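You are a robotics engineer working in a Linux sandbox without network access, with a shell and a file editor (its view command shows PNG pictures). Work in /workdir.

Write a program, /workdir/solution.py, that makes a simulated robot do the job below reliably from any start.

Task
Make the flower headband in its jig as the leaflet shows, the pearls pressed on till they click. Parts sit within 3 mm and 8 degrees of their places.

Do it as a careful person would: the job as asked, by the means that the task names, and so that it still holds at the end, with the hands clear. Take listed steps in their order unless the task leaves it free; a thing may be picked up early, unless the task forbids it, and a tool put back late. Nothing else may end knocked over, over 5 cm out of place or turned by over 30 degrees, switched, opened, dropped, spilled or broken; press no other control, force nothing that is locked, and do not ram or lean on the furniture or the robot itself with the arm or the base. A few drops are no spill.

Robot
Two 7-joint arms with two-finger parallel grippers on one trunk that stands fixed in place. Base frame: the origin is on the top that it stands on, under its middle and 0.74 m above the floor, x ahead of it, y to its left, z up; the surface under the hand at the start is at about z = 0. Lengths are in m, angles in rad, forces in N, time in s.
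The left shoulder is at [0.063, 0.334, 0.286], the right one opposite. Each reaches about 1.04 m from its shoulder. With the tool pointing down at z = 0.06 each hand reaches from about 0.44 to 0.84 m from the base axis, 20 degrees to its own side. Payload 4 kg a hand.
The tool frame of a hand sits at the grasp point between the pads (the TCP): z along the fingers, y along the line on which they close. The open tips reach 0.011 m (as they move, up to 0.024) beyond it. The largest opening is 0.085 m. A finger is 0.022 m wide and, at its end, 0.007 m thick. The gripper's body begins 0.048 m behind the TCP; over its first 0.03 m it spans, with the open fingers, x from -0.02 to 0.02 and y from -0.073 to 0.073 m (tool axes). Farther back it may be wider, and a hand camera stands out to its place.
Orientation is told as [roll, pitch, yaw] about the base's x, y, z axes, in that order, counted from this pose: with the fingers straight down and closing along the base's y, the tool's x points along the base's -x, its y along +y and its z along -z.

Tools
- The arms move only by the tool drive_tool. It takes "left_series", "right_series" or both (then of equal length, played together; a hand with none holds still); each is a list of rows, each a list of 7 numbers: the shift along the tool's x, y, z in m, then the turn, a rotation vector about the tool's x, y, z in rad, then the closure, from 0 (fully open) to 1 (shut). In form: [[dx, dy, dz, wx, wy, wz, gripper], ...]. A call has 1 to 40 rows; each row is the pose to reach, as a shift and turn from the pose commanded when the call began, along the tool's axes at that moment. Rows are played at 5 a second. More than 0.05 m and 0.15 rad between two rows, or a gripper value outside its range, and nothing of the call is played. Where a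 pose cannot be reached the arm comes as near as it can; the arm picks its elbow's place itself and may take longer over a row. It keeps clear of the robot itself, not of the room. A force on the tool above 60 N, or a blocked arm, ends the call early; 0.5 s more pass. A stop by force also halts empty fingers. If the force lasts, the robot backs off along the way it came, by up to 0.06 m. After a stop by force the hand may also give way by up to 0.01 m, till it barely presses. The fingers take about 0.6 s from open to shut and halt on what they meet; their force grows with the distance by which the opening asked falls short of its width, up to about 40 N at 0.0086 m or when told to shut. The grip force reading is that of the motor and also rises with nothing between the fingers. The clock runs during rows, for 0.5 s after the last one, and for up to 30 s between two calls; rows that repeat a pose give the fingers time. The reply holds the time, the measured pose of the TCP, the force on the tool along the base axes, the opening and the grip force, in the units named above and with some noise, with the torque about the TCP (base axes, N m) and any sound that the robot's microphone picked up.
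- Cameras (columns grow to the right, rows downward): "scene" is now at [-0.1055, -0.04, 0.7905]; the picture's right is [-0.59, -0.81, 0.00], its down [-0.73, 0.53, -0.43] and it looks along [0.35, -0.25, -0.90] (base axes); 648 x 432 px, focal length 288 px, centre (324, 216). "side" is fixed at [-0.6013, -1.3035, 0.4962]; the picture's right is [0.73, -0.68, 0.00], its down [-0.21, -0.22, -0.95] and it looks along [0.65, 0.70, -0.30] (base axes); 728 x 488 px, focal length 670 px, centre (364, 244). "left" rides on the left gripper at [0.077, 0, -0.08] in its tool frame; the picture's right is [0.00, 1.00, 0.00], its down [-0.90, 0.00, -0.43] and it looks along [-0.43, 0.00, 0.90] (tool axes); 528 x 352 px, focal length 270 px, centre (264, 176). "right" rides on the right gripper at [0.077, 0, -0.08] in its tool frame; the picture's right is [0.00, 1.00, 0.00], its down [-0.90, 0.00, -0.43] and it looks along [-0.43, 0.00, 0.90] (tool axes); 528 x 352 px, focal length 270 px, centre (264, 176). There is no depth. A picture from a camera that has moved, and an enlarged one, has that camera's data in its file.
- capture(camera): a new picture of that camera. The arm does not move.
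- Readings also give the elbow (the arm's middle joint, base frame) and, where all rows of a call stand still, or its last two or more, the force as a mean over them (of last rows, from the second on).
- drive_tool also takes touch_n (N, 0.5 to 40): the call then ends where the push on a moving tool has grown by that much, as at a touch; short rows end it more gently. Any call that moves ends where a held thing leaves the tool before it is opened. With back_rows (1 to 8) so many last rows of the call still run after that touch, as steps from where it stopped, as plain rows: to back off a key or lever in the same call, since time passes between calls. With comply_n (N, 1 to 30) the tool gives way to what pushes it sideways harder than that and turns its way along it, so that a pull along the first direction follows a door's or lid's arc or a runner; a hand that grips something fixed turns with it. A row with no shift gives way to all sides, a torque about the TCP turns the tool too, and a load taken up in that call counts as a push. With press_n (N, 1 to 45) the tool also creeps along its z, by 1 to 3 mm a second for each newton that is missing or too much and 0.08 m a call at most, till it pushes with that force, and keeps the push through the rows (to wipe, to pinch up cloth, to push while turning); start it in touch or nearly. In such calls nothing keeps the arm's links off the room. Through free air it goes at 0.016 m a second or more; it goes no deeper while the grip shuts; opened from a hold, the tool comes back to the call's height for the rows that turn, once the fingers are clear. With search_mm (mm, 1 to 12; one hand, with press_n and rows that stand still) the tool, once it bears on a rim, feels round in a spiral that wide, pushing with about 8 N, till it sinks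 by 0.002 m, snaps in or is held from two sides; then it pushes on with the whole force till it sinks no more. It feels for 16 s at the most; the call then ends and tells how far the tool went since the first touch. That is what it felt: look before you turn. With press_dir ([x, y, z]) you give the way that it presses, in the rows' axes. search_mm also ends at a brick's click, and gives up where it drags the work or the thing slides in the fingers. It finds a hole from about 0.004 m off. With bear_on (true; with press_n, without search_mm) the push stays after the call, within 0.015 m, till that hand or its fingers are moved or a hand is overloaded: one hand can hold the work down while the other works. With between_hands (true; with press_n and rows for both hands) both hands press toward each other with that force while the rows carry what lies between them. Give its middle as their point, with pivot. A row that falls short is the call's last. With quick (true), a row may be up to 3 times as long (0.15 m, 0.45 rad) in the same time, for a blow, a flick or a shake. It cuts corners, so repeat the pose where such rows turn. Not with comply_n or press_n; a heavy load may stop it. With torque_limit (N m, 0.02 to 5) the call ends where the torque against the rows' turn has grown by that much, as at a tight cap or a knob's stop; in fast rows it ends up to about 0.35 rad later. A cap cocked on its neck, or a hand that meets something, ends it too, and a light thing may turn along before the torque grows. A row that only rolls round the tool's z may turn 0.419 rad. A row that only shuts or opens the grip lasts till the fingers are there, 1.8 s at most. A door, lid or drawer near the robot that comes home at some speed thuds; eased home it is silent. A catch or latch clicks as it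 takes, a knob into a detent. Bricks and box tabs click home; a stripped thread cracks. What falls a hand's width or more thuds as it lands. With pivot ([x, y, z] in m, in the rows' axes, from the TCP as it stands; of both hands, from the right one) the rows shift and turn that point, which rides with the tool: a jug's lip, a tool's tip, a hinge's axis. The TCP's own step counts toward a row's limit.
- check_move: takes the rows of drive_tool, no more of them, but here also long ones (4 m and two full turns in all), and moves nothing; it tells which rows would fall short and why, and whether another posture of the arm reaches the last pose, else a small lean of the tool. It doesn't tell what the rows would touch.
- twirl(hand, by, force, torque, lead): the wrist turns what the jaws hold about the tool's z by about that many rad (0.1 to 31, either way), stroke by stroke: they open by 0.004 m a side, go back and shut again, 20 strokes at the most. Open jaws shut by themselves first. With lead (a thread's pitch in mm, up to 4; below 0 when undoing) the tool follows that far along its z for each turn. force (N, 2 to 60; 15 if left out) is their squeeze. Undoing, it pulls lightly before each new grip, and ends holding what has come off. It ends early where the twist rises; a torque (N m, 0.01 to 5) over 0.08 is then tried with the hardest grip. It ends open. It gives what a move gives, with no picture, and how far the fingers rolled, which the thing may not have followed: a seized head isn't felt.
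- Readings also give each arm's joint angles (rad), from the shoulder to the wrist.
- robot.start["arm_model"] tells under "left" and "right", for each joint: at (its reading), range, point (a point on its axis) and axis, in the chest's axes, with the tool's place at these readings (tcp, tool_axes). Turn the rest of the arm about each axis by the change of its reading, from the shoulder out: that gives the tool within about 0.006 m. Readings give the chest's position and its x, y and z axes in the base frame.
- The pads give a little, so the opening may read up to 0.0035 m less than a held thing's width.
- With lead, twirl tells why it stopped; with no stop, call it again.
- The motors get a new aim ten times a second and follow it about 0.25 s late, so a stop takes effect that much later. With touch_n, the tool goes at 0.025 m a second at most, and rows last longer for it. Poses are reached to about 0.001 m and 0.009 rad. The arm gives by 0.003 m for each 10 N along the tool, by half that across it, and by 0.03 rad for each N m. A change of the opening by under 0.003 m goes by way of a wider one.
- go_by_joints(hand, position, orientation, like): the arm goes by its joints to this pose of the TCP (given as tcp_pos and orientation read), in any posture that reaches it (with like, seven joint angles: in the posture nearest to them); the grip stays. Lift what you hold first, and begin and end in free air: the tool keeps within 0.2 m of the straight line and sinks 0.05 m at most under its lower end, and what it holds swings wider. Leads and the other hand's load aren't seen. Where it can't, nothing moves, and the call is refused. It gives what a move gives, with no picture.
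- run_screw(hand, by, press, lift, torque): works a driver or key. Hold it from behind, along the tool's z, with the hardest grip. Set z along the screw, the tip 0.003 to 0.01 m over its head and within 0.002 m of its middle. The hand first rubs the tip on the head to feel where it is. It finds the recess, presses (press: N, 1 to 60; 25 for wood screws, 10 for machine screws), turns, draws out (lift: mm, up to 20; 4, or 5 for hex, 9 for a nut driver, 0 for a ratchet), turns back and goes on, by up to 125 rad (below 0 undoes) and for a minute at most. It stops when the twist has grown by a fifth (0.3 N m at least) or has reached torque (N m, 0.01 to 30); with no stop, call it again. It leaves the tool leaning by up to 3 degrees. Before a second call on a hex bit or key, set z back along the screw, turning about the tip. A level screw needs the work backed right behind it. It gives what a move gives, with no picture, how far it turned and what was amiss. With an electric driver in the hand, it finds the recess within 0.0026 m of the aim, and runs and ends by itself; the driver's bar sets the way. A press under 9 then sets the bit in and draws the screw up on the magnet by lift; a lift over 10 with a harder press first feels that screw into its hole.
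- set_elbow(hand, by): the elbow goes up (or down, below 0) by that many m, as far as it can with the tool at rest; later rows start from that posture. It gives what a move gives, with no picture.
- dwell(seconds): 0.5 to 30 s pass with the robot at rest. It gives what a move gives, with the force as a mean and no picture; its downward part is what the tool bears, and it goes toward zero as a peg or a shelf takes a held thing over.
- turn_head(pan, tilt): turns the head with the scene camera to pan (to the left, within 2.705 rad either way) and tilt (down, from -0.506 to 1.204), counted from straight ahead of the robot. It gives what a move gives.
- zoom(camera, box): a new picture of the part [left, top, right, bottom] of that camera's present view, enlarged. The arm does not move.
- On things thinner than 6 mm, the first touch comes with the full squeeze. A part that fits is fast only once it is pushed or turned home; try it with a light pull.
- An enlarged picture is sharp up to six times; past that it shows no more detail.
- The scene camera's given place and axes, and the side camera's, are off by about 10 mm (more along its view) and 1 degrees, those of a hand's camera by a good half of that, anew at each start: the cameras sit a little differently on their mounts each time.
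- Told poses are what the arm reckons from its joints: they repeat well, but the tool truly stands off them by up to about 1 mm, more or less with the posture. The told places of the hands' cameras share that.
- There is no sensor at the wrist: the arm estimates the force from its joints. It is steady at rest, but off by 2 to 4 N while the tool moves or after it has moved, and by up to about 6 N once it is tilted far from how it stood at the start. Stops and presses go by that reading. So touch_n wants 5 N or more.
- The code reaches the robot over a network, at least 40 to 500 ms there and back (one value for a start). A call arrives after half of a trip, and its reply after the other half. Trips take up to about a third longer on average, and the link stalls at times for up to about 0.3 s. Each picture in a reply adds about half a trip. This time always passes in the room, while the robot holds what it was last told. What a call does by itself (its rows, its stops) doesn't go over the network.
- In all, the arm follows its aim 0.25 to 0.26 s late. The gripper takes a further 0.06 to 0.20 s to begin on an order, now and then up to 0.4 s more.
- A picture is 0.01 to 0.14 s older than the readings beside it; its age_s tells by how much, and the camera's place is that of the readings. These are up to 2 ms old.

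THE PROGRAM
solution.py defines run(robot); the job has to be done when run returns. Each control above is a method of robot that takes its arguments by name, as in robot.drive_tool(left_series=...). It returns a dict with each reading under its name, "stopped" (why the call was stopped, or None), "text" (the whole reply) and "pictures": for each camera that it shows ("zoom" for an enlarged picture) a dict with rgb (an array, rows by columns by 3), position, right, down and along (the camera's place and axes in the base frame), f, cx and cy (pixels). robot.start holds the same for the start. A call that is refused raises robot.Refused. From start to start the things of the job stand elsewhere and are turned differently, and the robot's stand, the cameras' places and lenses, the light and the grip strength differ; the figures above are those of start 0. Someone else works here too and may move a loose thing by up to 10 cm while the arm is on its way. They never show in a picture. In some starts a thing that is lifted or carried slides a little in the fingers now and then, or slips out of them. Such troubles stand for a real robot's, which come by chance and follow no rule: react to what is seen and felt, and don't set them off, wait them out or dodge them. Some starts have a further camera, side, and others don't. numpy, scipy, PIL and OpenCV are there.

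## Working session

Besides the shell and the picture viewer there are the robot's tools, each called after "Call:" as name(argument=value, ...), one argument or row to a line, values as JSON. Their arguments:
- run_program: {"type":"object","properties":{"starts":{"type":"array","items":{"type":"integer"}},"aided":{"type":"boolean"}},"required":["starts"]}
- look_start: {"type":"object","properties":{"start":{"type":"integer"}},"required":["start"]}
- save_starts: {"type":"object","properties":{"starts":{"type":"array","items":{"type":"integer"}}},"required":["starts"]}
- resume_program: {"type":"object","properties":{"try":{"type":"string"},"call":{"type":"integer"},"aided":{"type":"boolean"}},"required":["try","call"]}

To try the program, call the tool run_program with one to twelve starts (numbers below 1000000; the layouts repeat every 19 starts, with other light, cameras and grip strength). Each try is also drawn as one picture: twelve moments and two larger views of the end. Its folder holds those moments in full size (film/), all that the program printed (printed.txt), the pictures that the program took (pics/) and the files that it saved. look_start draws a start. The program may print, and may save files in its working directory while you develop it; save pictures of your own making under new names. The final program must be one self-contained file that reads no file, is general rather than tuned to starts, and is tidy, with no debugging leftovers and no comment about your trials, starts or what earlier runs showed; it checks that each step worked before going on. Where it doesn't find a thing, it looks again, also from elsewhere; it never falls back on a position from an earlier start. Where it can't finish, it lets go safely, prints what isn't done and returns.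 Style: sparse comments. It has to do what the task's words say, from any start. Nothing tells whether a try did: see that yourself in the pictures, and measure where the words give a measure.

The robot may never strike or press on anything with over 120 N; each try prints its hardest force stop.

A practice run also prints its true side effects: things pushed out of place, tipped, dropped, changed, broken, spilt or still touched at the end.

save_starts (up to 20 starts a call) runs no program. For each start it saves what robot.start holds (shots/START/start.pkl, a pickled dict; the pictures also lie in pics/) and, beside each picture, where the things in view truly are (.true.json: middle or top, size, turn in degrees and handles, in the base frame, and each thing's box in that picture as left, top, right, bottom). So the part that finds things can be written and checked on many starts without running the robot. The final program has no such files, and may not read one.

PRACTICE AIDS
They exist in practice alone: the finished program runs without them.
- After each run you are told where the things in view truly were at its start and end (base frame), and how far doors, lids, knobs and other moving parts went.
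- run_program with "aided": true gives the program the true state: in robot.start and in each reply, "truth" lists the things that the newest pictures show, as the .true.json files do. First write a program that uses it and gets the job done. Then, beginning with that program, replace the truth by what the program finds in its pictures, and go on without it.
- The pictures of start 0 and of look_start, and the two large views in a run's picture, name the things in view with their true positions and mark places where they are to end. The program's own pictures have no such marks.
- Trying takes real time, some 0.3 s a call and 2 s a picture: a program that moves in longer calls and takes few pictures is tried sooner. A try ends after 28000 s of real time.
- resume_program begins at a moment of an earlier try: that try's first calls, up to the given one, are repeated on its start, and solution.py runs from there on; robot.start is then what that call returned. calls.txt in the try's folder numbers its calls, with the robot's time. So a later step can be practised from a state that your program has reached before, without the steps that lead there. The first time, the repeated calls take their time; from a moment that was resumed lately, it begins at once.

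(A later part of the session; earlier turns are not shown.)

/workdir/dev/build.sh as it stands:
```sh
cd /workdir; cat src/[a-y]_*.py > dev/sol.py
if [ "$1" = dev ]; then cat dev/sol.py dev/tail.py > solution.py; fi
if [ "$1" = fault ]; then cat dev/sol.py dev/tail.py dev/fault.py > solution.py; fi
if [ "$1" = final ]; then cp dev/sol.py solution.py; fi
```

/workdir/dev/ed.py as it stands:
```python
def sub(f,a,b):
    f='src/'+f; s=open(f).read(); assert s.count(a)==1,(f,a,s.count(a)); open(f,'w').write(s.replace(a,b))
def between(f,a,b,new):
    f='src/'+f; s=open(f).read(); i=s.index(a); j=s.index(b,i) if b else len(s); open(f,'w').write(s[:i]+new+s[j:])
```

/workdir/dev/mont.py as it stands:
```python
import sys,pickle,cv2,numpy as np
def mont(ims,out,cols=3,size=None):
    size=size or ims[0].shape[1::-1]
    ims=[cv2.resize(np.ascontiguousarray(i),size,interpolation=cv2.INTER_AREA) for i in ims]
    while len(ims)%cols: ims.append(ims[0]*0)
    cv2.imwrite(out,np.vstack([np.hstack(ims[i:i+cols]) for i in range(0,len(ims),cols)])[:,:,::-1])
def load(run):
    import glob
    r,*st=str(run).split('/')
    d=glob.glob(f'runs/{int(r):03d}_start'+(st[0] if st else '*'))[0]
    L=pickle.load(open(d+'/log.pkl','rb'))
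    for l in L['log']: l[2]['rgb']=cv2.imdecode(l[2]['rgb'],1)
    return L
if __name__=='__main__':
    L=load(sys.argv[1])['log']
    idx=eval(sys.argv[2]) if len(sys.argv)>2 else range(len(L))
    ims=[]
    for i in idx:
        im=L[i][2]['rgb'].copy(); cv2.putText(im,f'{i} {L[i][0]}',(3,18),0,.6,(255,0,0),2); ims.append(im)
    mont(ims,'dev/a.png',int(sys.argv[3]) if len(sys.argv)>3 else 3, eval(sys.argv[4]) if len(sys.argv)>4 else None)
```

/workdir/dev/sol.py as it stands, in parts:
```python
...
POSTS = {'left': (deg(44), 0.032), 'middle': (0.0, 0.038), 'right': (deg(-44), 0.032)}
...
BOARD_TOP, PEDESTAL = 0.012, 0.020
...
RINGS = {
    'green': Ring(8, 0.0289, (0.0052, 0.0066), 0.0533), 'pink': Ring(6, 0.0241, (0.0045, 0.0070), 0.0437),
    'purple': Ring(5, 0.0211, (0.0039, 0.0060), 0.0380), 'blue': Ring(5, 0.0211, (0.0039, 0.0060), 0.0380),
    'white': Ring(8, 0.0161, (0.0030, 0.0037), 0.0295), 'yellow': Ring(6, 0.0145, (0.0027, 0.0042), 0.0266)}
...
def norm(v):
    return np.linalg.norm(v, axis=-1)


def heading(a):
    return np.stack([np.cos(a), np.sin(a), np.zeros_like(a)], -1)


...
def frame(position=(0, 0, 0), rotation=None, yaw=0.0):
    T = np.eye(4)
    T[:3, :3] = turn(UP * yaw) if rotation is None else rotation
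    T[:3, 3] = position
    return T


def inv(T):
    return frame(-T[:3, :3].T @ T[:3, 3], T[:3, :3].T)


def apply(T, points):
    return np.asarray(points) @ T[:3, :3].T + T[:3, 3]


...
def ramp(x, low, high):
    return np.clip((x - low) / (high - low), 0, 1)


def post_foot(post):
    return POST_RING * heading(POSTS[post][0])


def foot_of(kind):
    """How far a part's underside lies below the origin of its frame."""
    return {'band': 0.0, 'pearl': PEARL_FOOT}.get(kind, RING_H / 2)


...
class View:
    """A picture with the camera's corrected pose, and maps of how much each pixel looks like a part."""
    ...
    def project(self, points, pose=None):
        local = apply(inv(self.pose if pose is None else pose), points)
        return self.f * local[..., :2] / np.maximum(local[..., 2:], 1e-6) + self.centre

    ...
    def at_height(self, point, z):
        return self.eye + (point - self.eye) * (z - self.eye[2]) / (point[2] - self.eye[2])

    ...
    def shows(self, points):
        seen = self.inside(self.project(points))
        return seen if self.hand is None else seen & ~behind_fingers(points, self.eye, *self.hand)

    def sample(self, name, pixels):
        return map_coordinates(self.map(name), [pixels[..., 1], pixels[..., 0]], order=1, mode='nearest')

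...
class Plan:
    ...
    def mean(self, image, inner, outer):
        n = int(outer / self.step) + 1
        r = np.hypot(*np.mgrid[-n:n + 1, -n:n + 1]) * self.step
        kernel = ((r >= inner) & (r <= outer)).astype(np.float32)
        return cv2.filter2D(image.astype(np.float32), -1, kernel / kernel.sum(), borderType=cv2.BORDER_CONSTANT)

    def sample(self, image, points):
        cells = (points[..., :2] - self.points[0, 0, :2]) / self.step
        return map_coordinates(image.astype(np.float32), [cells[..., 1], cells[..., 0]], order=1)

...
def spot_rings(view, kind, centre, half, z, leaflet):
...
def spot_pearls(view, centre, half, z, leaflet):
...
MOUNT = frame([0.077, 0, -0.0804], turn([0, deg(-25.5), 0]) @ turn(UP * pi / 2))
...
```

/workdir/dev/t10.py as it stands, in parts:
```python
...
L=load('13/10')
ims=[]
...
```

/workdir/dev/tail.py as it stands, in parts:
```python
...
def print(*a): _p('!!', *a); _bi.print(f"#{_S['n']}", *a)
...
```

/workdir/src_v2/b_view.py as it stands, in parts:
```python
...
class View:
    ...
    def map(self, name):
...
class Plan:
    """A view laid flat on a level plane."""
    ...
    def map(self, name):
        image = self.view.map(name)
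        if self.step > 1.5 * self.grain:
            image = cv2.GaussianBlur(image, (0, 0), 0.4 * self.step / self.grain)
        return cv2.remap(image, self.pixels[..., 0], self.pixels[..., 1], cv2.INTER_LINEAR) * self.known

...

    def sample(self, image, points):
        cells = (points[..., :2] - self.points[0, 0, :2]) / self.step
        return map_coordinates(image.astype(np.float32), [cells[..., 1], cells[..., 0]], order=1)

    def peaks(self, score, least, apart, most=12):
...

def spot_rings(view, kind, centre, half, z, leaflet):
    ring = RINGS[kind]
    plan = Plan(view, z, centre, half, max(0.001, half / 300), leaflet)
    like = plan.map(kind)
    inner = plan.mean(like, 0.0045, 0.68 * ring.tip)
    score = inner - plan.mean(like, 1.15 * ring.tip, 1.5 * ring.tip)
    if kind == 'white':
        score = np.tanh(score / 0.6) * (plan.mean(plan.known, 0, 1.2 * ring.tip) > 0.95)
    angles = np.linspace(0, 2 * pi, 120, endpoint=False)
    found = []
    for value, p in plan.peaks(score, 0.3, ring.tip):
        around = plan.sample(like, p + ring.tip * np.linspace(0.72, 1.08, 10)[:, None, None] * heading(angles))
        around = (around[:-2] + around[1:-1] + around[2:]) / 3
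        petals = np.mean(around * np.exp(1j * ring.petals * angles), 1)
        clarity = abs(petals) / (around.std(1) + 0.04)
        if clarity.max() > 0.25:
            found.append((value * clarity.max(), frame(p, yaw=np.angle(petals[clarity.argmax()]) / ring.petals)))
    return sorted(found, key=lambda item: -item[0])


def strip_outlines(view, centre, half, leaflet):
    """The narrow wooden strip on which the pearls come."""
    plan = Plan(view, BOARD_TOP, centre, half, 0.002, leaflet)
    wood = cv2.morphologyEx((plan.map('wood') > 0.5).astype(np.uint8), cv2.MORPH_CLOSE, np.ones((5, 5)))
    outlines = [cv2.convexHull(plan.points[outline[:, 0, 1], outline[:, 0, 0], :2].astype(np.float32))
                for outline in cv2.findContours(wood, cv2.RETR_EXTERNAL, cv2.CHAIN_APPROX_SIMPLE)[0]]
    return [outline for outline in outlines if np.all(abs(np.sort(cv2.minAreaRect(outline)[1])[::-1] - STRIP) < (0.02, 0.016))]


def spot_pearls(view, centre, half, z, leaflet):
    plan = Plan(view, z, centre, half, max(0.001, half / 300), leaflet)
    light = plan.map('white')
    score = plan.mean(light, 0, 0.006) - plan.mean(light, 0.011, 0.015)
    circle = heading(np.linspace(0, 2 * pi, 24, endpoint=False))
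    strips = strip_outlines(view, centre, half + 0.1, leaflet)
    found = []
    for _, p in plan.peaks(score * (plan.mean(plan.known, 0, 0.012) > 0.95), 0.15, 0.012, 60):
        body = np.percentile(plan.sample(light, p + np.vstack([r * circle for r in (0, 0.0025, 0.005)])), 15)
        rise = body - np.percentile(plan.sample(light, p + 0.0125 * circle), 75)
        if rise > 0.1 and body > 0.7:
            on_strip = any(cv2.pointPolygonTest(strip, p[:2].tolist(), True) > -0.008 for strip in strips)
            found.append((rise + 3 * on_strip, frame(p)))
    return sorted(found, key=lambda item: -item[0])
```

View /workdir/dev/a.png

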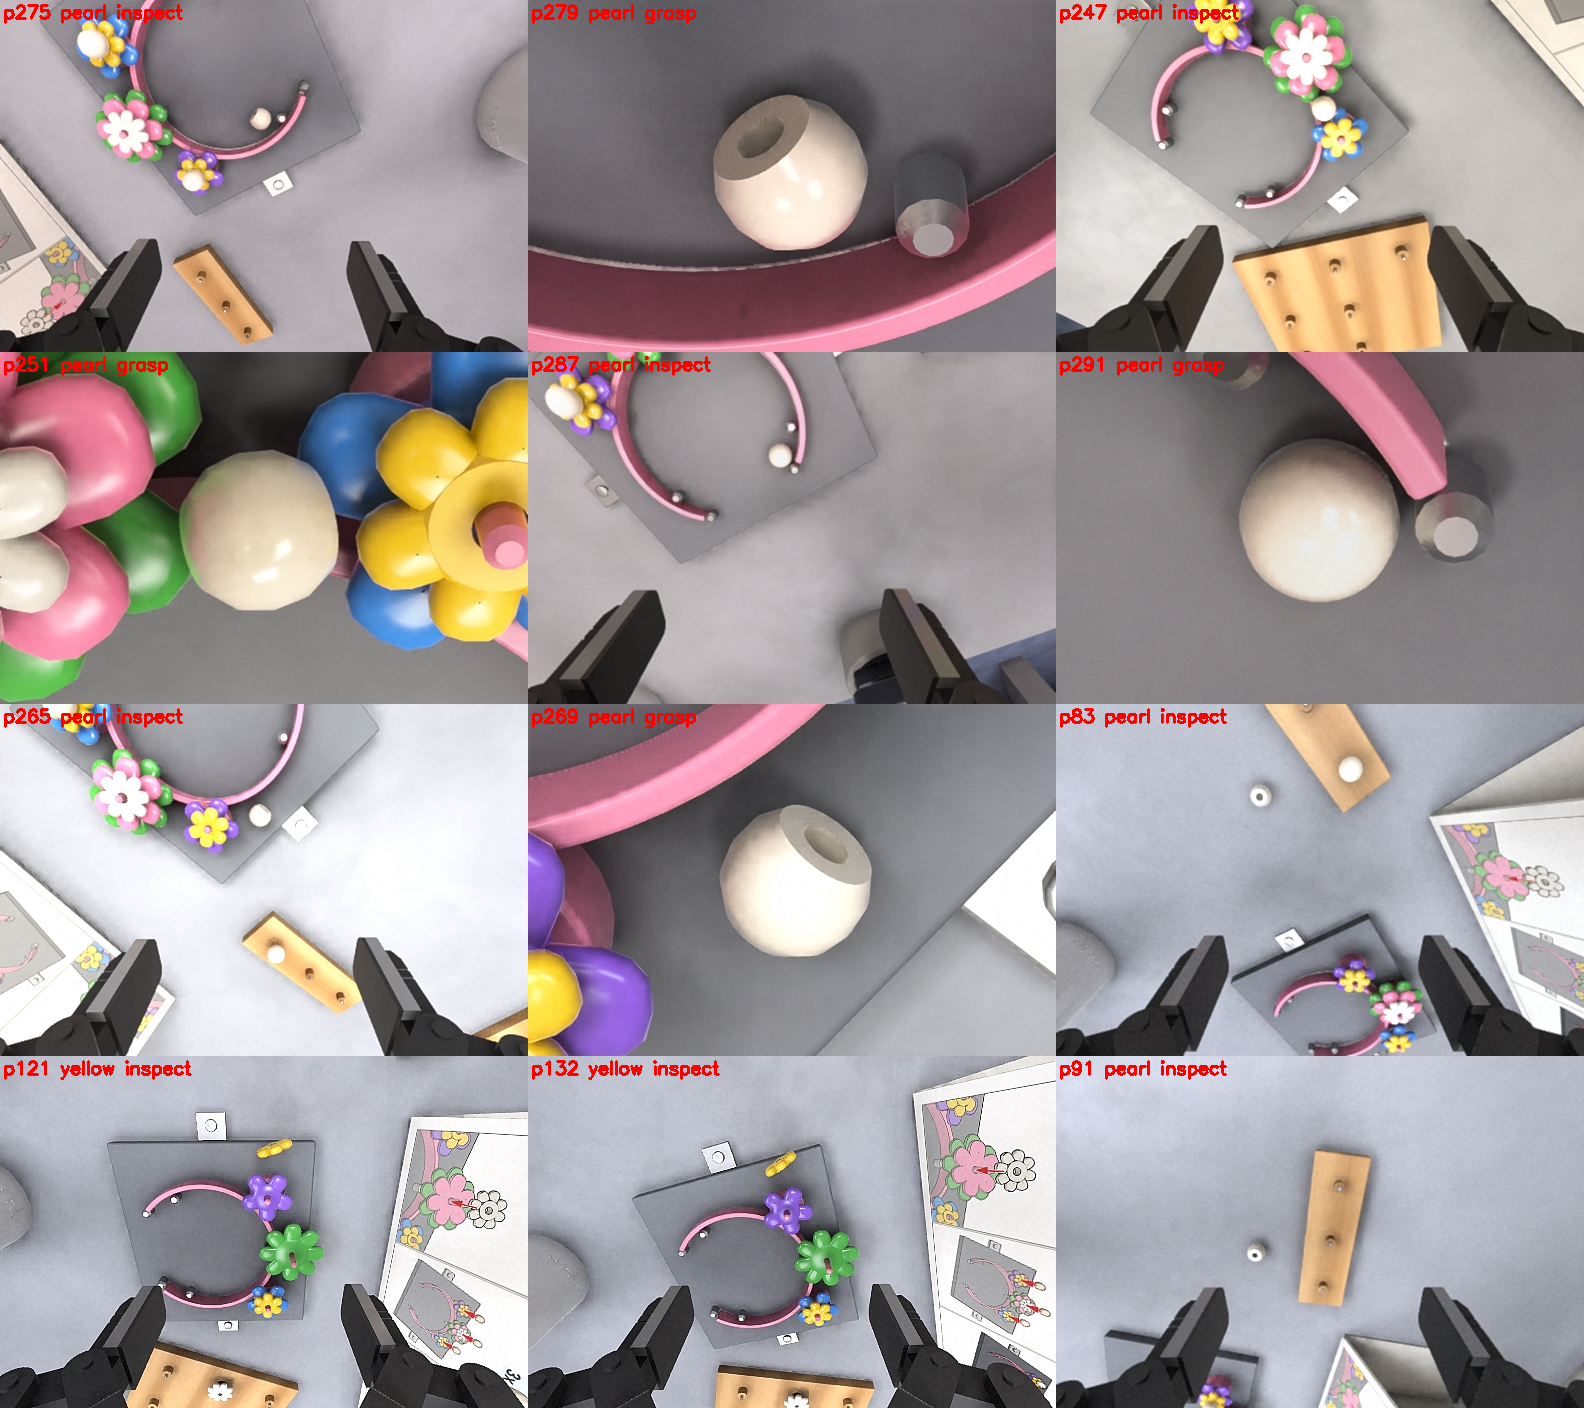

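```bash
cd /workdir && cat dev/t6.py; cat dev/bw.py; cat dev/u1.py; cp -r src src_v3
```

```text
import sys,pickle,json,time
from sol import *
from mont import mont
names=['band','green','pink','white','purple','yellow','blue','yellow','pearl','pearl','pearl']
ims=[]
for i in range(38):
    s=pickle.load(open(f'shots/{i}/start.pkl','rb')); p=s['pictures']['scene']; t0=time.time()
    t=json.load(open(f'shots/{i}/pics/000_scene.true.json'))['things']
    v=View(p,grey_of(p['rgb']))
    J=spot_jig(v,[.3,0],.8)
    if not J: print(i,'no jig'); continue
    jig=J[0][1]; sc,lf=spot_leaflet(v,jig); rel=inv(jig)@lf
    o=f"{i} jig {len(J)} {J[0][0]:.2f} {jig[:2,3].round(3)} {np.degrees(yaw_of(jig)):.0f} leaf {sc:.2f} {rel[:2,3].round(2)} {np.degrees(yaw_of(rel)):.0f}"
    B=spot_band(v,jig[:3,3],.6,0,lf)
    o+=' band '+' '.join(f"{a:.2f}/{np.degrees(wrap(yaw_of(T)-deg(t[0]['yaw']+90))):.0f}" for a,T in B)
    for k in RINGS:
        F=spot_rings(v,k,jig[:3,3],.5,.023,lf)
        tr=np.array([th['centre'] for n,th in zip(names,t) if n==k])
        o+=f' {k[:2]}:'+','.join(f"{a:.2f}"+('' if norm(tr-T[:3,3]).min()<.03 else '!') for a,T in F)
    F=[f for f in spot_pearls(v,jig[:3,3],.6,PEDESTAL,lf) if f[0]>3]; tr=np.array([th['centre'] for n,th in zip(names,t) if n=='pearl'])
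    o+=' pe:'+','.join(f"{a:.2f}"+('' if norm(tr-T[:3,3]).min()<.03 else '!') for a,T in F)
    print(o,f'{time.time()-t0:.1f}s')
    a,b=np.meshgrid(np.linspace(.55,-.55,200)*LEAFLET_W,np.linspace(1.1,-.1,150))
    u=v.project(apply(lf,np.stack([b*LEAFLET_LEAN,a,b*LEAFLET_H],-1))).astype(np.float32)
    ims.append(cv2.remap(p['rgb'],u[...,0],u[...,1],cv2.INTER_CUBIC))
mont(ims,'dev/a.png',10)
import sys; sys.path.insert(0,'dev')
from dbg import *
B=pickle.load(open('dev/bench2.pkl','rb'))
def view(o):
    p=dict(o['pic']); p['rgb']=cv2.imdecode(p['rgb'],1); v=View(p,o['grey']); v.pose=o['cam']; v.hand=o['hand']; return v
import sys; sys.path.insert(0,'dev')
from dbg import *
import glob
names={'band': 'headband', 'green': 'leaf ring', 'pink': 'large petal ring', 'white': 'small petal ring', 'yellow': 'small petal ring', 'blue': 'medium petal ring', 'purple': 'medium petal ring', 'pearl': 'snap pearl'}
B=[]
for r in sys.argv[1:]:
  for d in sorted(glob.glob(f'runs/{int(r):03d}_start*')):
    s=d.split('start')[1]; L=load(f'{r}/{s}')
    for n,F in enumerate(L['fits']):
        if F['spread'] is not None: continue
        i,pose,hand=F['views'][0]; tag,cam,p,x=L['log'][i]
        c=[t for t in x['truth'] if t['name']==names[F['kind']]]
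        t=min(c,key=lambda t:norm(np.array(t['centre'])-F['out'][0][:3,3])) if c else None
        p=dict(p); p['rgb']=cv2.imencode('.png',p['rgb'])[1]
        B.append(dict(id=f'{r}/{s}:{n}',who=F['who'],kind=F['kind'],pic=p,grey=L['grey'][cam],cam=pose,hand=hand,pose=F['pose'],a=F['a'],k=F['k'],out=F['out'],truth=t))
pickle.dump(B,open('dev/bench2.pkl','wb')); print(len(B))
```

```bash
cd /workdir && export OMP_NUM_THREADS=1 && cat > dev/v2.py <<'E'
from dbg import *
import glob
NK={'leaf ring':['green'],'large petal ring':['pink'],'small petal ring':['white','yellow'],'medium petal ring':['blue','purple'],'snap pearl':['pearl']}
S=[]
import sys
for r in sys.argv[1:]:
  for d in sorted(glob.glob(f'runs/{int(r):03d}_start*')):
    s=d.split('start')[1]; L=load(f'{r}/{s}'); seen={}
    for i,(tag,cam,p,x) in enumerate(L['log']):
        if cam=='scene' or p['f']>300 or not any(w in tag for w in ('inspect','wider')): continue
        v=View(p,L['grey'][cam],L['fix'][cam]); v.hand=(v.told@inv(MOUNT),0.085)
        for t in x['truth']:
            if t['name'] not in NK: continue
            c=np.array(t['centre']); loc=apply(inv(L['jig']),c)
            if min(norm((loc-post_foot(q))[:2]) for q in POSTS)<0.005: continue
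            if not v.shows(c+0.012*heading(np.arange(6.0))).all() or norm(c-v.eye)>0.38: continue
            kinds=NK[t['name']]
            if len(kinds)>1:
                px=v.project(c+0.007*heading(np.arange(6.0)))
                kind=('yellow' if v.sample('yellow',px).max()>0.5 else 'white') if 'white' in kinds else max(kinds,key=lambda k:v.sample(k,px).mean())
            else: kind=kinds[0]
            key=(kind,tuple(c.round(2))); ped=abs(c[2]-foot_of(kind)-PEDESTAL)<0.002
            seen[key]=seen.get(key,0)+1
            if seen[key]>(1 if ped else 3): continue
            S.append(dict(id=f'{r}/{s}:p{i}',kind=kind,c=c,tilt=t['tilt'],ped=ped,pic={**p,'rgb':cv2.imencode('.png',p['rgb'])[1]},grey=L['grey'][cam],cam=v.pose,hand=v.hand,leaflet=L['leaflet']))
pickle.dump(S,open('dev/spots.pkl','wb')); print(len(S),sum(not o['ped'] for o in S))
E
python3 dev/v2.py 14 15
cat > dev/v3.py <<'E'
from dbg import *
import sys,collections
S=pickle.load(open('dev/spots.pkl','rb')); st=collections.defaultdict(list)
for o in S:
    if len(sys.argv)>1 and o['kind'] not in sys.argv[1:]: continue
    p=dict(o['pic']); p['rgb']=cv2.imdecode(p['rgb'],1); v=View(p,o['grey']); v.pose=o['cam']; v.hand=o['hand']; k=o['kind']
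    F=spot_pearls(v,o['c'],0.14,PEDESTAL,o['leaflet']) if k=='pearl' else spot_rings(v,k,o['c'],0.14,PEDESTAL-0.003,o['leaflet'])
    e=[norm(v.at_height(T[:3,3],o['c'][2])-o['c']) for s,T in F]
    i=int(np.argmin(e)) if e else None
    ok=i is not None and e[i]<0.007
    st[k].append((ok,len(F),e[i] if ok else np.nan,F[i][0] if ok else np.nan))
    if not ok or e[i]>0.003 or i>3: print(o['id'],k,o['tilt'],o['ped'],'MISS' if not ok else f'e={e[i]*1000:.1f} rank {i} s={F[i][0]:.2f}',len(F))
for k,a in st.items():
    a=np.array(a,float); print(k,len(a),'found',a[:,0].sum(),'cands',a[:,1].mean().round(1),'err',np.nanmean(a[:,2]*1000).round(2),'score',np.nanpercentile(a[:,3],[0,10,50]))
E
python3 dev/v3.py
```

```text
312 69
14/14:p23 green 0 True e=3.7 rank 0 s=0.35 1
14/14:p58 pearl 0 True MISS 2
14/18:p58 pearl 0 True e=3.1 rank 2 s=3.74 4
14/6:p40 pink 0 True e=3.5 rank 0 s=0.24 1
14/6:p45 green 0 True e=3.0 rank 0 s=0.44 1
15/19:p47 green 0 True e=3.1 rank 0 s=0.30 1
15/20:p23 green 0 True e=3.4 rank 0 s=0.44 1
15/20:p23 blue 0 True e=3.6 rank 0 s=0.57 1
15/20:p27 pearl 0 True MISS 4
15/20:p27 pearl 0 True MISS 3
15/20:p27 pearl 0 True e=5.0 rank 0 s=4.39 4
15/22:p23 green 0 True e=3.5 rank 0 s=0.32 1
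15/22:p23 pink 0 True MISS 0
15/22:p61 pearl 0 True e=3.0 rank 0 s=4.08 3
15/22:p69 pearl 100 False e=6.1 rank 1 s=0.15 2
15/22:p90 pearl 96 False e=5.5 rank 0 s=0.10 1
15/22:p95 pearl 0 False e=3.1 rank 2 s=0.26 3
15/23:p63 pink 11 False e=3.0 rank 0 s=0.24 1
15/23:p134 pearl 0 False e=3.7 rank 2 s=0.24 4
15/24:p70 pink 0 False MISS 0
15/24:p76 pink 0 False MISS 0
15/25:p33 pink 0 True e=3.5 rank 0 s=0.20 1
15/25:p53 yellow 90 False MISS 0
15/25:p64 yellow 90 False MISS 1
15/25:p66 yellow 90 False MISS 1
15/26:p26 pink 0 True e=3.7 rank 0 s=0.27 1
15/27:p43 pink 0 True e=4.4 rank 0 s=0.32 1
15/27:p91 pearl 0 True e=5.5 rank 1 s=4.16 2
15/27:p91 pearl 0 True e=4.3 rank 0 s=4.18 2
15/27:p121 yellow 90 False MISS 0
15/27:p127 yellow 90 False MISS 0
15/28:p42 pink 0 True MISS 0
15/28:p84 white 180 False MISS 0
15/28:p85 white 180 False MISS 0
15/28:p146 pearl 0 False e=3.0 rank 0 s=3.92 3
15/28:p168 pearl 96 False e=4.1 rank 1 s=0.50 2
15/29:p26 green 0 True e=3.2 rank 0 s=0.37 1
15/30:p28 pink 0 True e=3.4 rank 0 s=0.42 1
15/30:p42 green 0 False e=3.5 rank 0 s=0.42 1
15/30:p83 pearl 180 False MISS 1
15/30:p87 pearl 180 False MISS 2
15/30:p91 pearl 180 False MISS 0
pearl 99 found 93.0 cands 3.1 err 1.99 score [0.1  0.43 3.86]
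white 30 found 28.0 cands 0.9 err 1.14 score [0.22 0.42 0.57]
purple 30 found 30.0 cands 1.0 err 1.22 score [0.47 0.53 0.58]
blue 29 found 29.0 cands 1.0 err 1.2 score [0.45 0.5  0.54]
green 32 found 32.0 cands 1.0 err 2.44 score [0.22 0.33 0.43]
yellow 61 found 56.0 cands 1.6 err 1.25 score [0.22 0.37 0.55]
pink 31 found 27.0 cands 0.9 err 2.25 score [0.2  0.25 0.42]
```

```bash
cd /workdir && export OMP_NUM_THREADS=1 && PYTHONPATH=dev python3 - <<'E'
from ed import *
between('b_view.py','def spot_rings(','def strip_outlines','''def spot_rings(view, kind, centre, half, z, leaflet):
    """Patches of the ring's colour and size; the clearer their petals, the higher they rank."""
    ring = RINGS[kind]
    plan = Plan(view, z, centre, half, max(0.001, half / 300), leaflet)
    like = plan.map(kind)
    solid = cv2.morphologyEx(like, cv2.MORPH_CLOSE, cv2.getStructuringElement(cv2.MORPH_ELLIPSE, (9, 9)))
    score = plan.mean(solid, 0, 0.8 * ring.tip) - plan.mean(solid, 1.15 * ring.tip, 1.5 * ring.tip)
    if kind == 'white':
        score = np.tanh(score / 0.6) * (plan.mean(plan.known, 0, 1.2 * ring.tip) > 0.95)
    angles = np.linspace(0, 2 * pi, 96, endpoint=False)
    circles = ring.tip * np.linspace(0.72, 1.08, 10)[:, None, None] * heading(angles)
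    nearby = np.array([(x, y, 0) for x in range(-2, 3) for y in range(-2, 3)]) * 0.05 * ring.tip
    found = []
    for value, p in plan.peaks(score, 0.25, ring.tip):
        around = plan.sample(like, p + nearby[:, None, None] + circles)
        around = (around[:, :-2] + around[:, 1:-1] + around[:, 2:]) / 3
        petals = np.mean(around * np.exp(1j * ring.petals * angles), -1)
        clarity = abs(petals) / (around.std(-1) + 0.04)
        best = np.unravel_index(clarity.argmax(), clarity.shape)
        clear = clarity[best] > 0.35
        found.append((value * clarity[best], frame(p + clear * nearby[best[0]], yaw=np.angle(petals[best]) / ring.petals)))
    return sorted(found, key=lambda item: -item[0])


''')
sub('b_view.py',"body = np.percentile(plan.sample(light, p + np.vstack([r * circle for r in (0, 0.0025, 0.005)])), 15)",
"body = np.percentile(plan.sample(light, p + np.vstack([r * circle for r in (0.003, 0.0055)])), 30)")
E
sh dev/build.sh; python3 dev/v3.py
```

```text
14/14:p58 pearl 0 True MISS 1
14/14:p58 pearl 0 True MISS 1
14/18:p58 pearl 0 True e=3.1 rank 2 s=3.72 4
15/20:p23 blue 0 True e=3.6 rank 0 s=0.57 1
15/20:p27 pearl 0 True MISS 4
15/20:p27 pearl 0 True MISS 3
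15/20:p27 pearl 0 True e=5.0 rank 0 s=4.39 4
15/22:p23 pink 0 True e=5.0 rank 0 s=0.21 1
15/22:p61 pearl 0 True e=3.0 rank 0 s=4.08 3
15/22:p69 pearl 100 False e=6.1 rank 1 s=0.11 2
15/22:p90 pearl 96 False MISS 0
15/22:p95 pearl 0 False e=3.1 rank 2 s=0.27 3
15/23:p134 pearl 0 False e=3.7 rank 3 s=0.22 4
15/27:p91 pearl 0 True e=5.5 rank 1 s=4.12 2
15/27:p91 pearl 0 True e=4.3 rank 0 s=4.15 2
15/28:p84 white 180 False e=4.5 rank 1 s=0.11 12
15/28:p85 white 180 False e=6.8 rank 0 s=0.15 12
15/28:p146 pearl 0 False e=3.0 rank 0 s=3.91 3
15/28:p168 pearl 96 False e=4.1 rank 1 s=0.44 3
15/30:p87 pearl 180 False e=3.4 rank 1 s=0.29 3
15/30:p91 pearl 180 False e=3.3 rank 0 s=0.27 1
pearl 99 found 94.0 cands 3.3 err 1.99 score [0.11 0.37 3.84]
white 30 found 30.0 cands 12.0 err 1.4 score [0.11 0.27 0.58]
purple 30 found 30.0 cands 1.0 err 1.06 score [0.47 0.56 0.59]
blue 29 found 29.0 cands 1.0 err 1.11 score [0.48 0.54 0.57]
green 32 found 32.0 cands 1.0 err 1.13 score [0.48 0.58 0.61]
yellow 61 found 61.0 cands 1.8 err 1.27 score [0.08 0.28 0.58]
pink 31 found 31.0 cands 1.1 err 1.29 score [0.21 0.5  0.59]
```

```bash
cd /workdir && export OMP_NUM_THREADS=1 && python3 dev/dbg.py c3 k1 15/22:p69,p90,p23 14/14:p58 15/20:p27 15/28:p84
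```

```text
(no output)
```

View /workdir/dev/a.png

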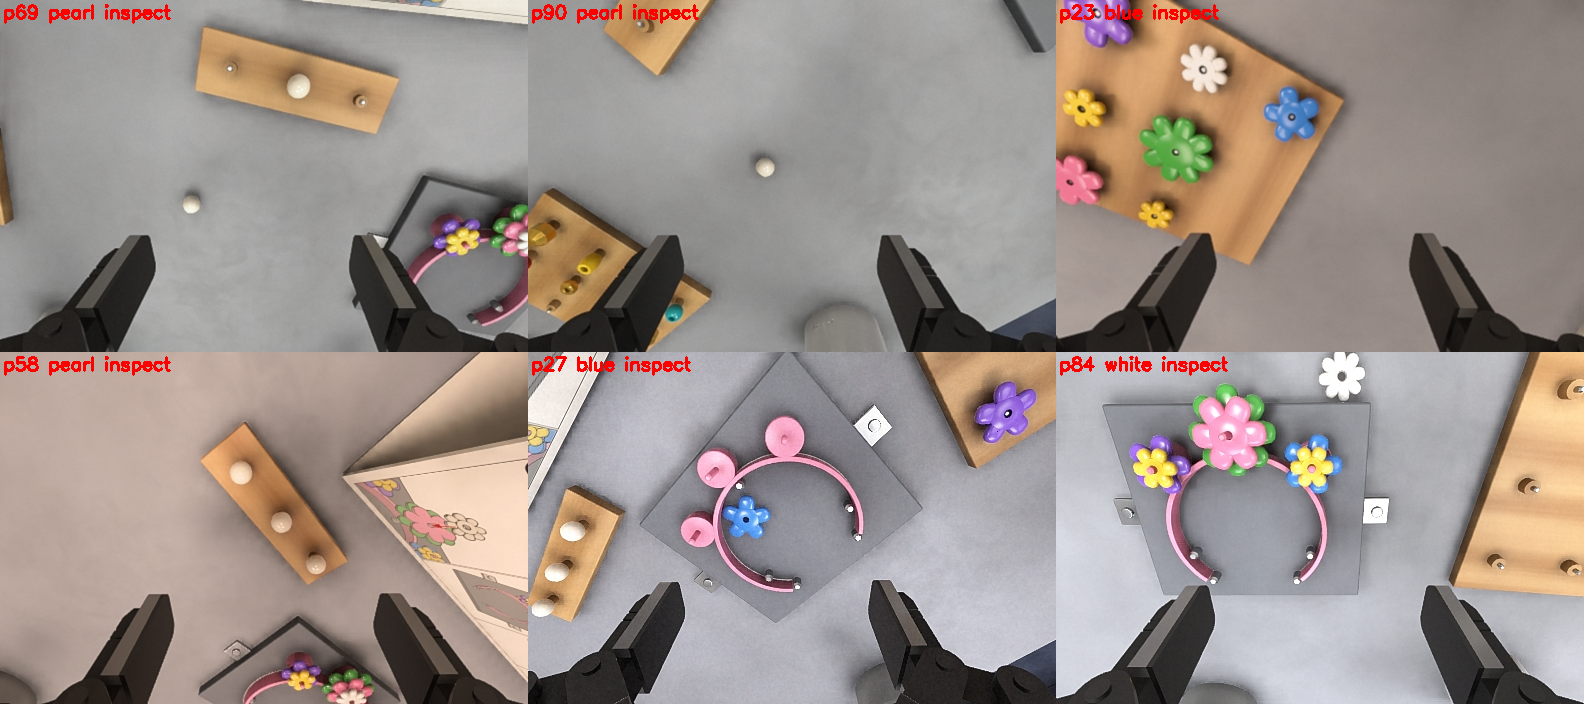

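```bash
cd /workdir && export OMP_NUM_THREADS=1 && PYTHONPATH=dev python3 - <<'E'
from ed import *
between('b_view.py','def spot_pearls(',None,'''def spot_pearls(view, centre, half, z, leaflet):
    """Pale spots that are whiter or lighter than all round them; those on the strip rank first."""
    plan = Plan(view, z, centre, half, max(0.001, half / 300), leaflet)
    maps = plan.map('white'), plan.map('light')
    score = np.max([plan.mean(image, 0, 0.006) - plan.mean(image, 0.0105, 0.014) for image in maps], 0)
    circle = heading(np.linspace(0, 2 * pi, 24, endpoint=False))
    inside = np.vstack([0.003 * circle, 0.0055 * circle])
    strips = strip_outlines(view, centre, half + 0.1, leaflet)
    found = []
    for _, p in plan.peaks(score * (plan.mean(plan.known, 0, 0.012) > 0.95), 0.12, 0.012, 80):
        bodies = [np.percentile(plan.sample(image, p + inside), 35) for image in maps]
        rise = max(body - np.percentile(plan.sample(image, p + 0.012 * circle), 80) for body, image in zip(bodies, maps))
        if rise > 0.08 and bodies[0] > 0.6 * max(bodies[1], 0.8):
            on_strip = any(cv2.pointPolygonTest(strip, p[:2].tolist(), True) > -0.008 for strip in strips)
            found.append((rise + 3 * on_strip, frame(p)))
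    return sorted(found, key=lambda item: -item[0])
''')
E
sh dev/build.sh; python3 dev/v3.py pearl; cat > dev/v4.py <<'E'
from dbg import *
S=pickle.load(open('dev/spots.pkl','rb')); ims=[]
k=sys.argv[1] if (sys:=__import__('sys')) else 0
for o in [o for o in S if o['kind']==k][::int(sys.argv[2])][:12]:
    p=dict(o['pic']); p['rgb']=cv2.imdecode(p['rgb'],1); v=View(p,o['grey']); v.pose=o['cam']; v.hand=o['hand']
    F=spot_pearls(v,o['c'],0.16,PEDESTAL,o['leaflet']) if k=='pearl' else spot_rings(v,k,o['c'],0.16,PEDESTAL-0.003,o['leaflet'])
    im=p['rgb'].copy()
    for s,T in F:
        x,y=v.project(T[:3,3]).astype(int); cv2.circle(im,(x,y),3,(255,0,0),-1); cv2.putText(im,f'{s:.2f}',(x+5,y),0,.5,(255,0,0),1)
    ims.append(im)
mont(ims,'dev/a.png',3)
E
python3 dev/v4.py white 3
```

```text
14/14:p58 pearl 0 True e=3.1 rank 2 s=3.52 4
14/18:p58 pearl 0 True e=3.1 rank 2 s=3.73 4
15/20:p27 pearl 0 True MISS 5
15/20:p27 pearl 0 True MISS 4
15/20:p27 pearl 0 True e=5.0 rank 0 s=4.22 5
15/22:p61 pearl 0 True e=3.0 rank 0 s=4.10 3
15/22:p69 pearl 100 False e=5.1 rank 1 s=0.37 3
15/22:p90 pearl 96 False e=4.1 rank 0 s=0.40 1
15/22:p95 pearl 0 False e=3.1 rank 1 s=0.69 4
15/27:p91 pearl 0 True e=5.5 rank 1 s=3.87 3
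15/27:p91 pearl 0 True e=5.5 rank 0 s=3.97 3
15/28:p146 pearl 0 False e=3.0 rank 0 s=3.91 3
15/28:p168 pearl 96 False e=3.2 rank 1 s=0.54 2
pearl 99 found 97.0 cands 3.5 err 1.84 score [0.24 0.51 3.83]
```

View /workdir/dev/a.png

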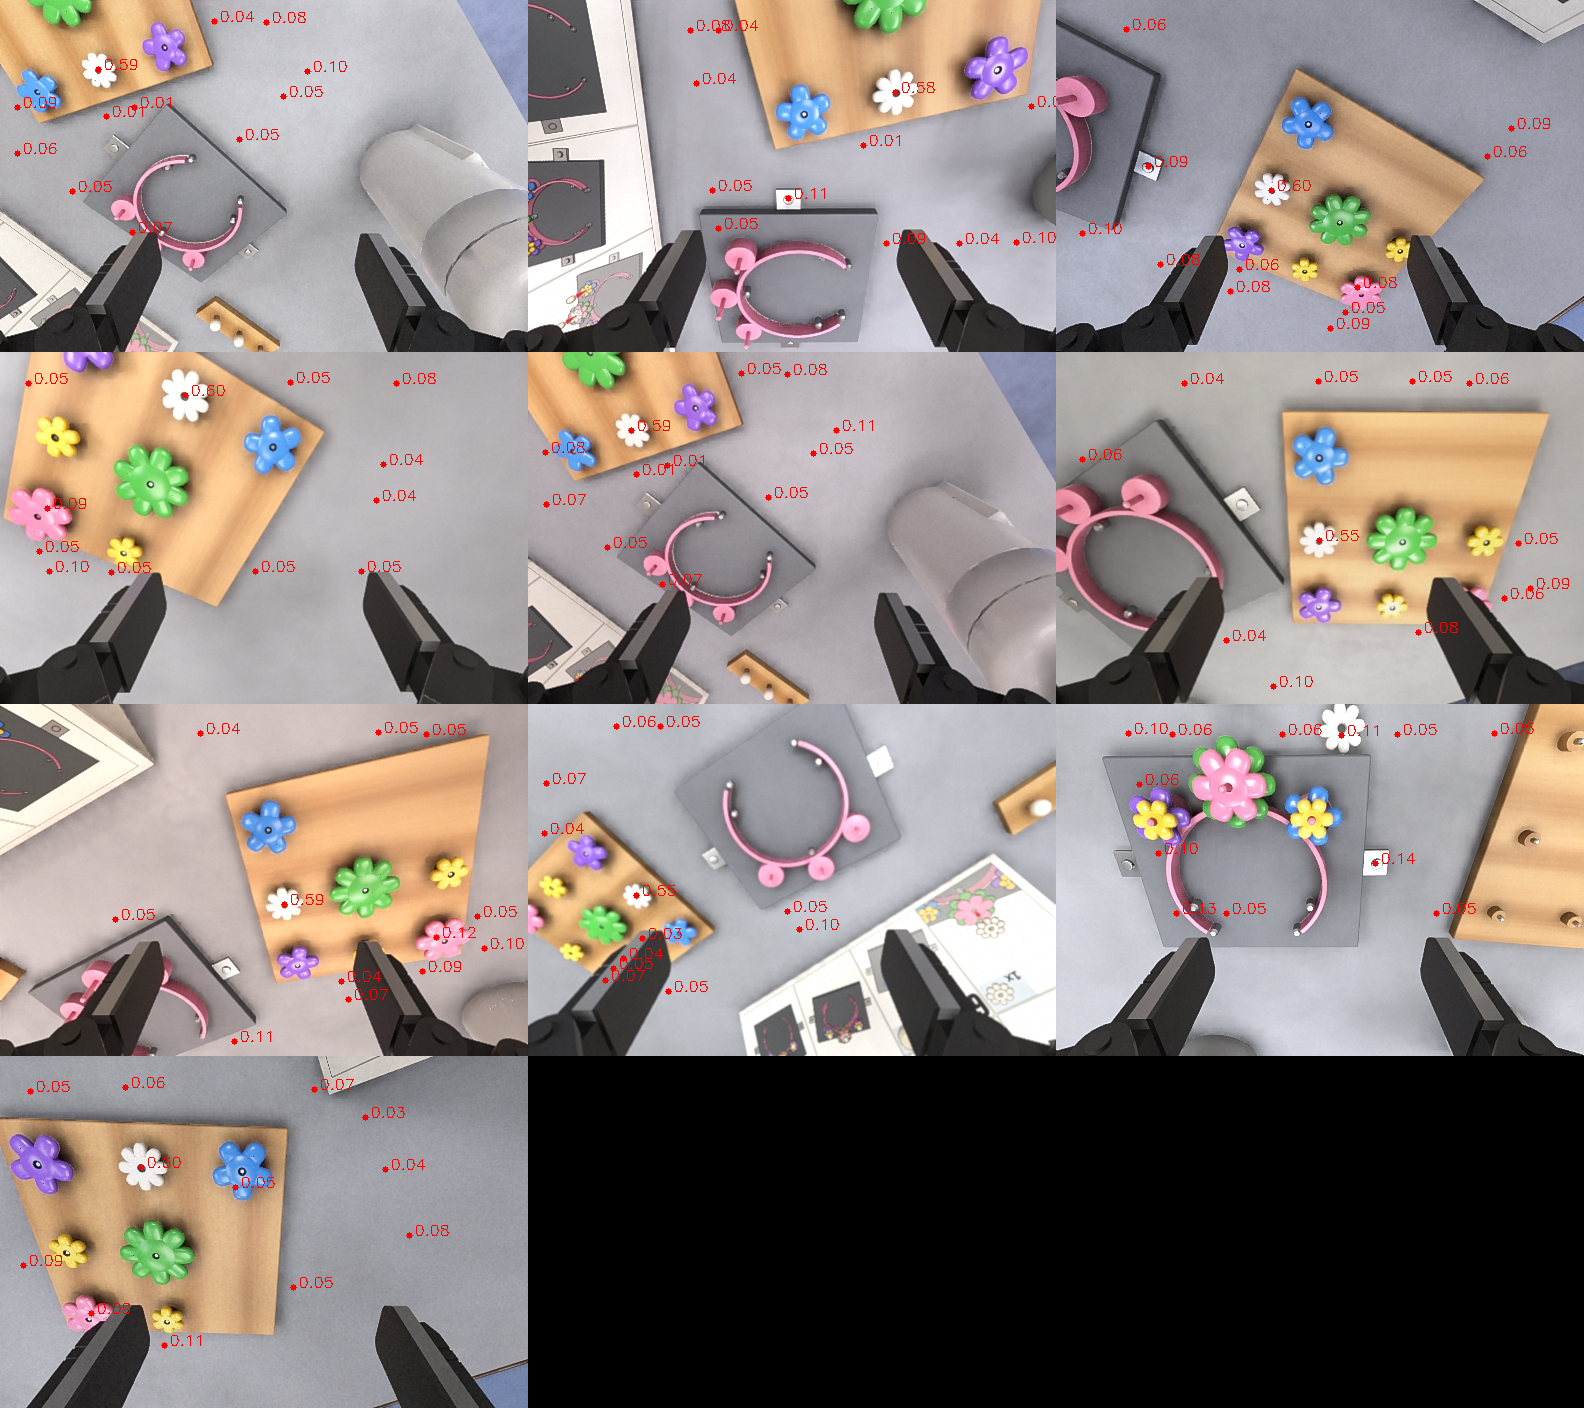

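```bash
cd /workdir && export OMP_NUM_THREADS=1 && PYTHONPATH=dev python3 - <<'E'
from ed import *
between('b_view.py','    like = plan.map(kind)\n    solid','    angles = np.linspace(0, 2 * pi, 96','''    like = plan.map(kind)
    if kind == 'white':
        like = ramp(plan.morph(like, cv2.MORPH_TOPHAT, 1.2 * ring.tip), 0.05, 0.35) * ramp(like, 0.7, 1.0)
    solid = plan.morph(like, cv2.MORPH_CLOSE, 0.004)
    score = plan.mean(solid, 0, 0.8 * ring.tip) - plan.mean(solid, 1.15 * ring.tip, 1.5 * ring.tip)
''')
sub('b_view.py','''    def sample(self, image, points):
        cells''','''    def morph(self, image, operation, radius):
        n = 2 * round(radius / self.step) + 1
        return cv2.morphologyEx(image, operation, cv2.getStructuringElement(cv2.MORPH_ELLIPSE, (n, n)))

    def sample(self, image, points):
        cells''')
E
sh dev/build.sh; time python3 dev/v3.py white;  python3 dev/v4.py white 3
```

```text
15/28:p85 white 180 False e=5.7 rank 1 s=0.15 4
white 30 found 30.0 cands 5.2 err 1.29 score [0.15 0.52 0.61]
real	0m4.547s
user	0m3.331s
sys	0m0.365s
```

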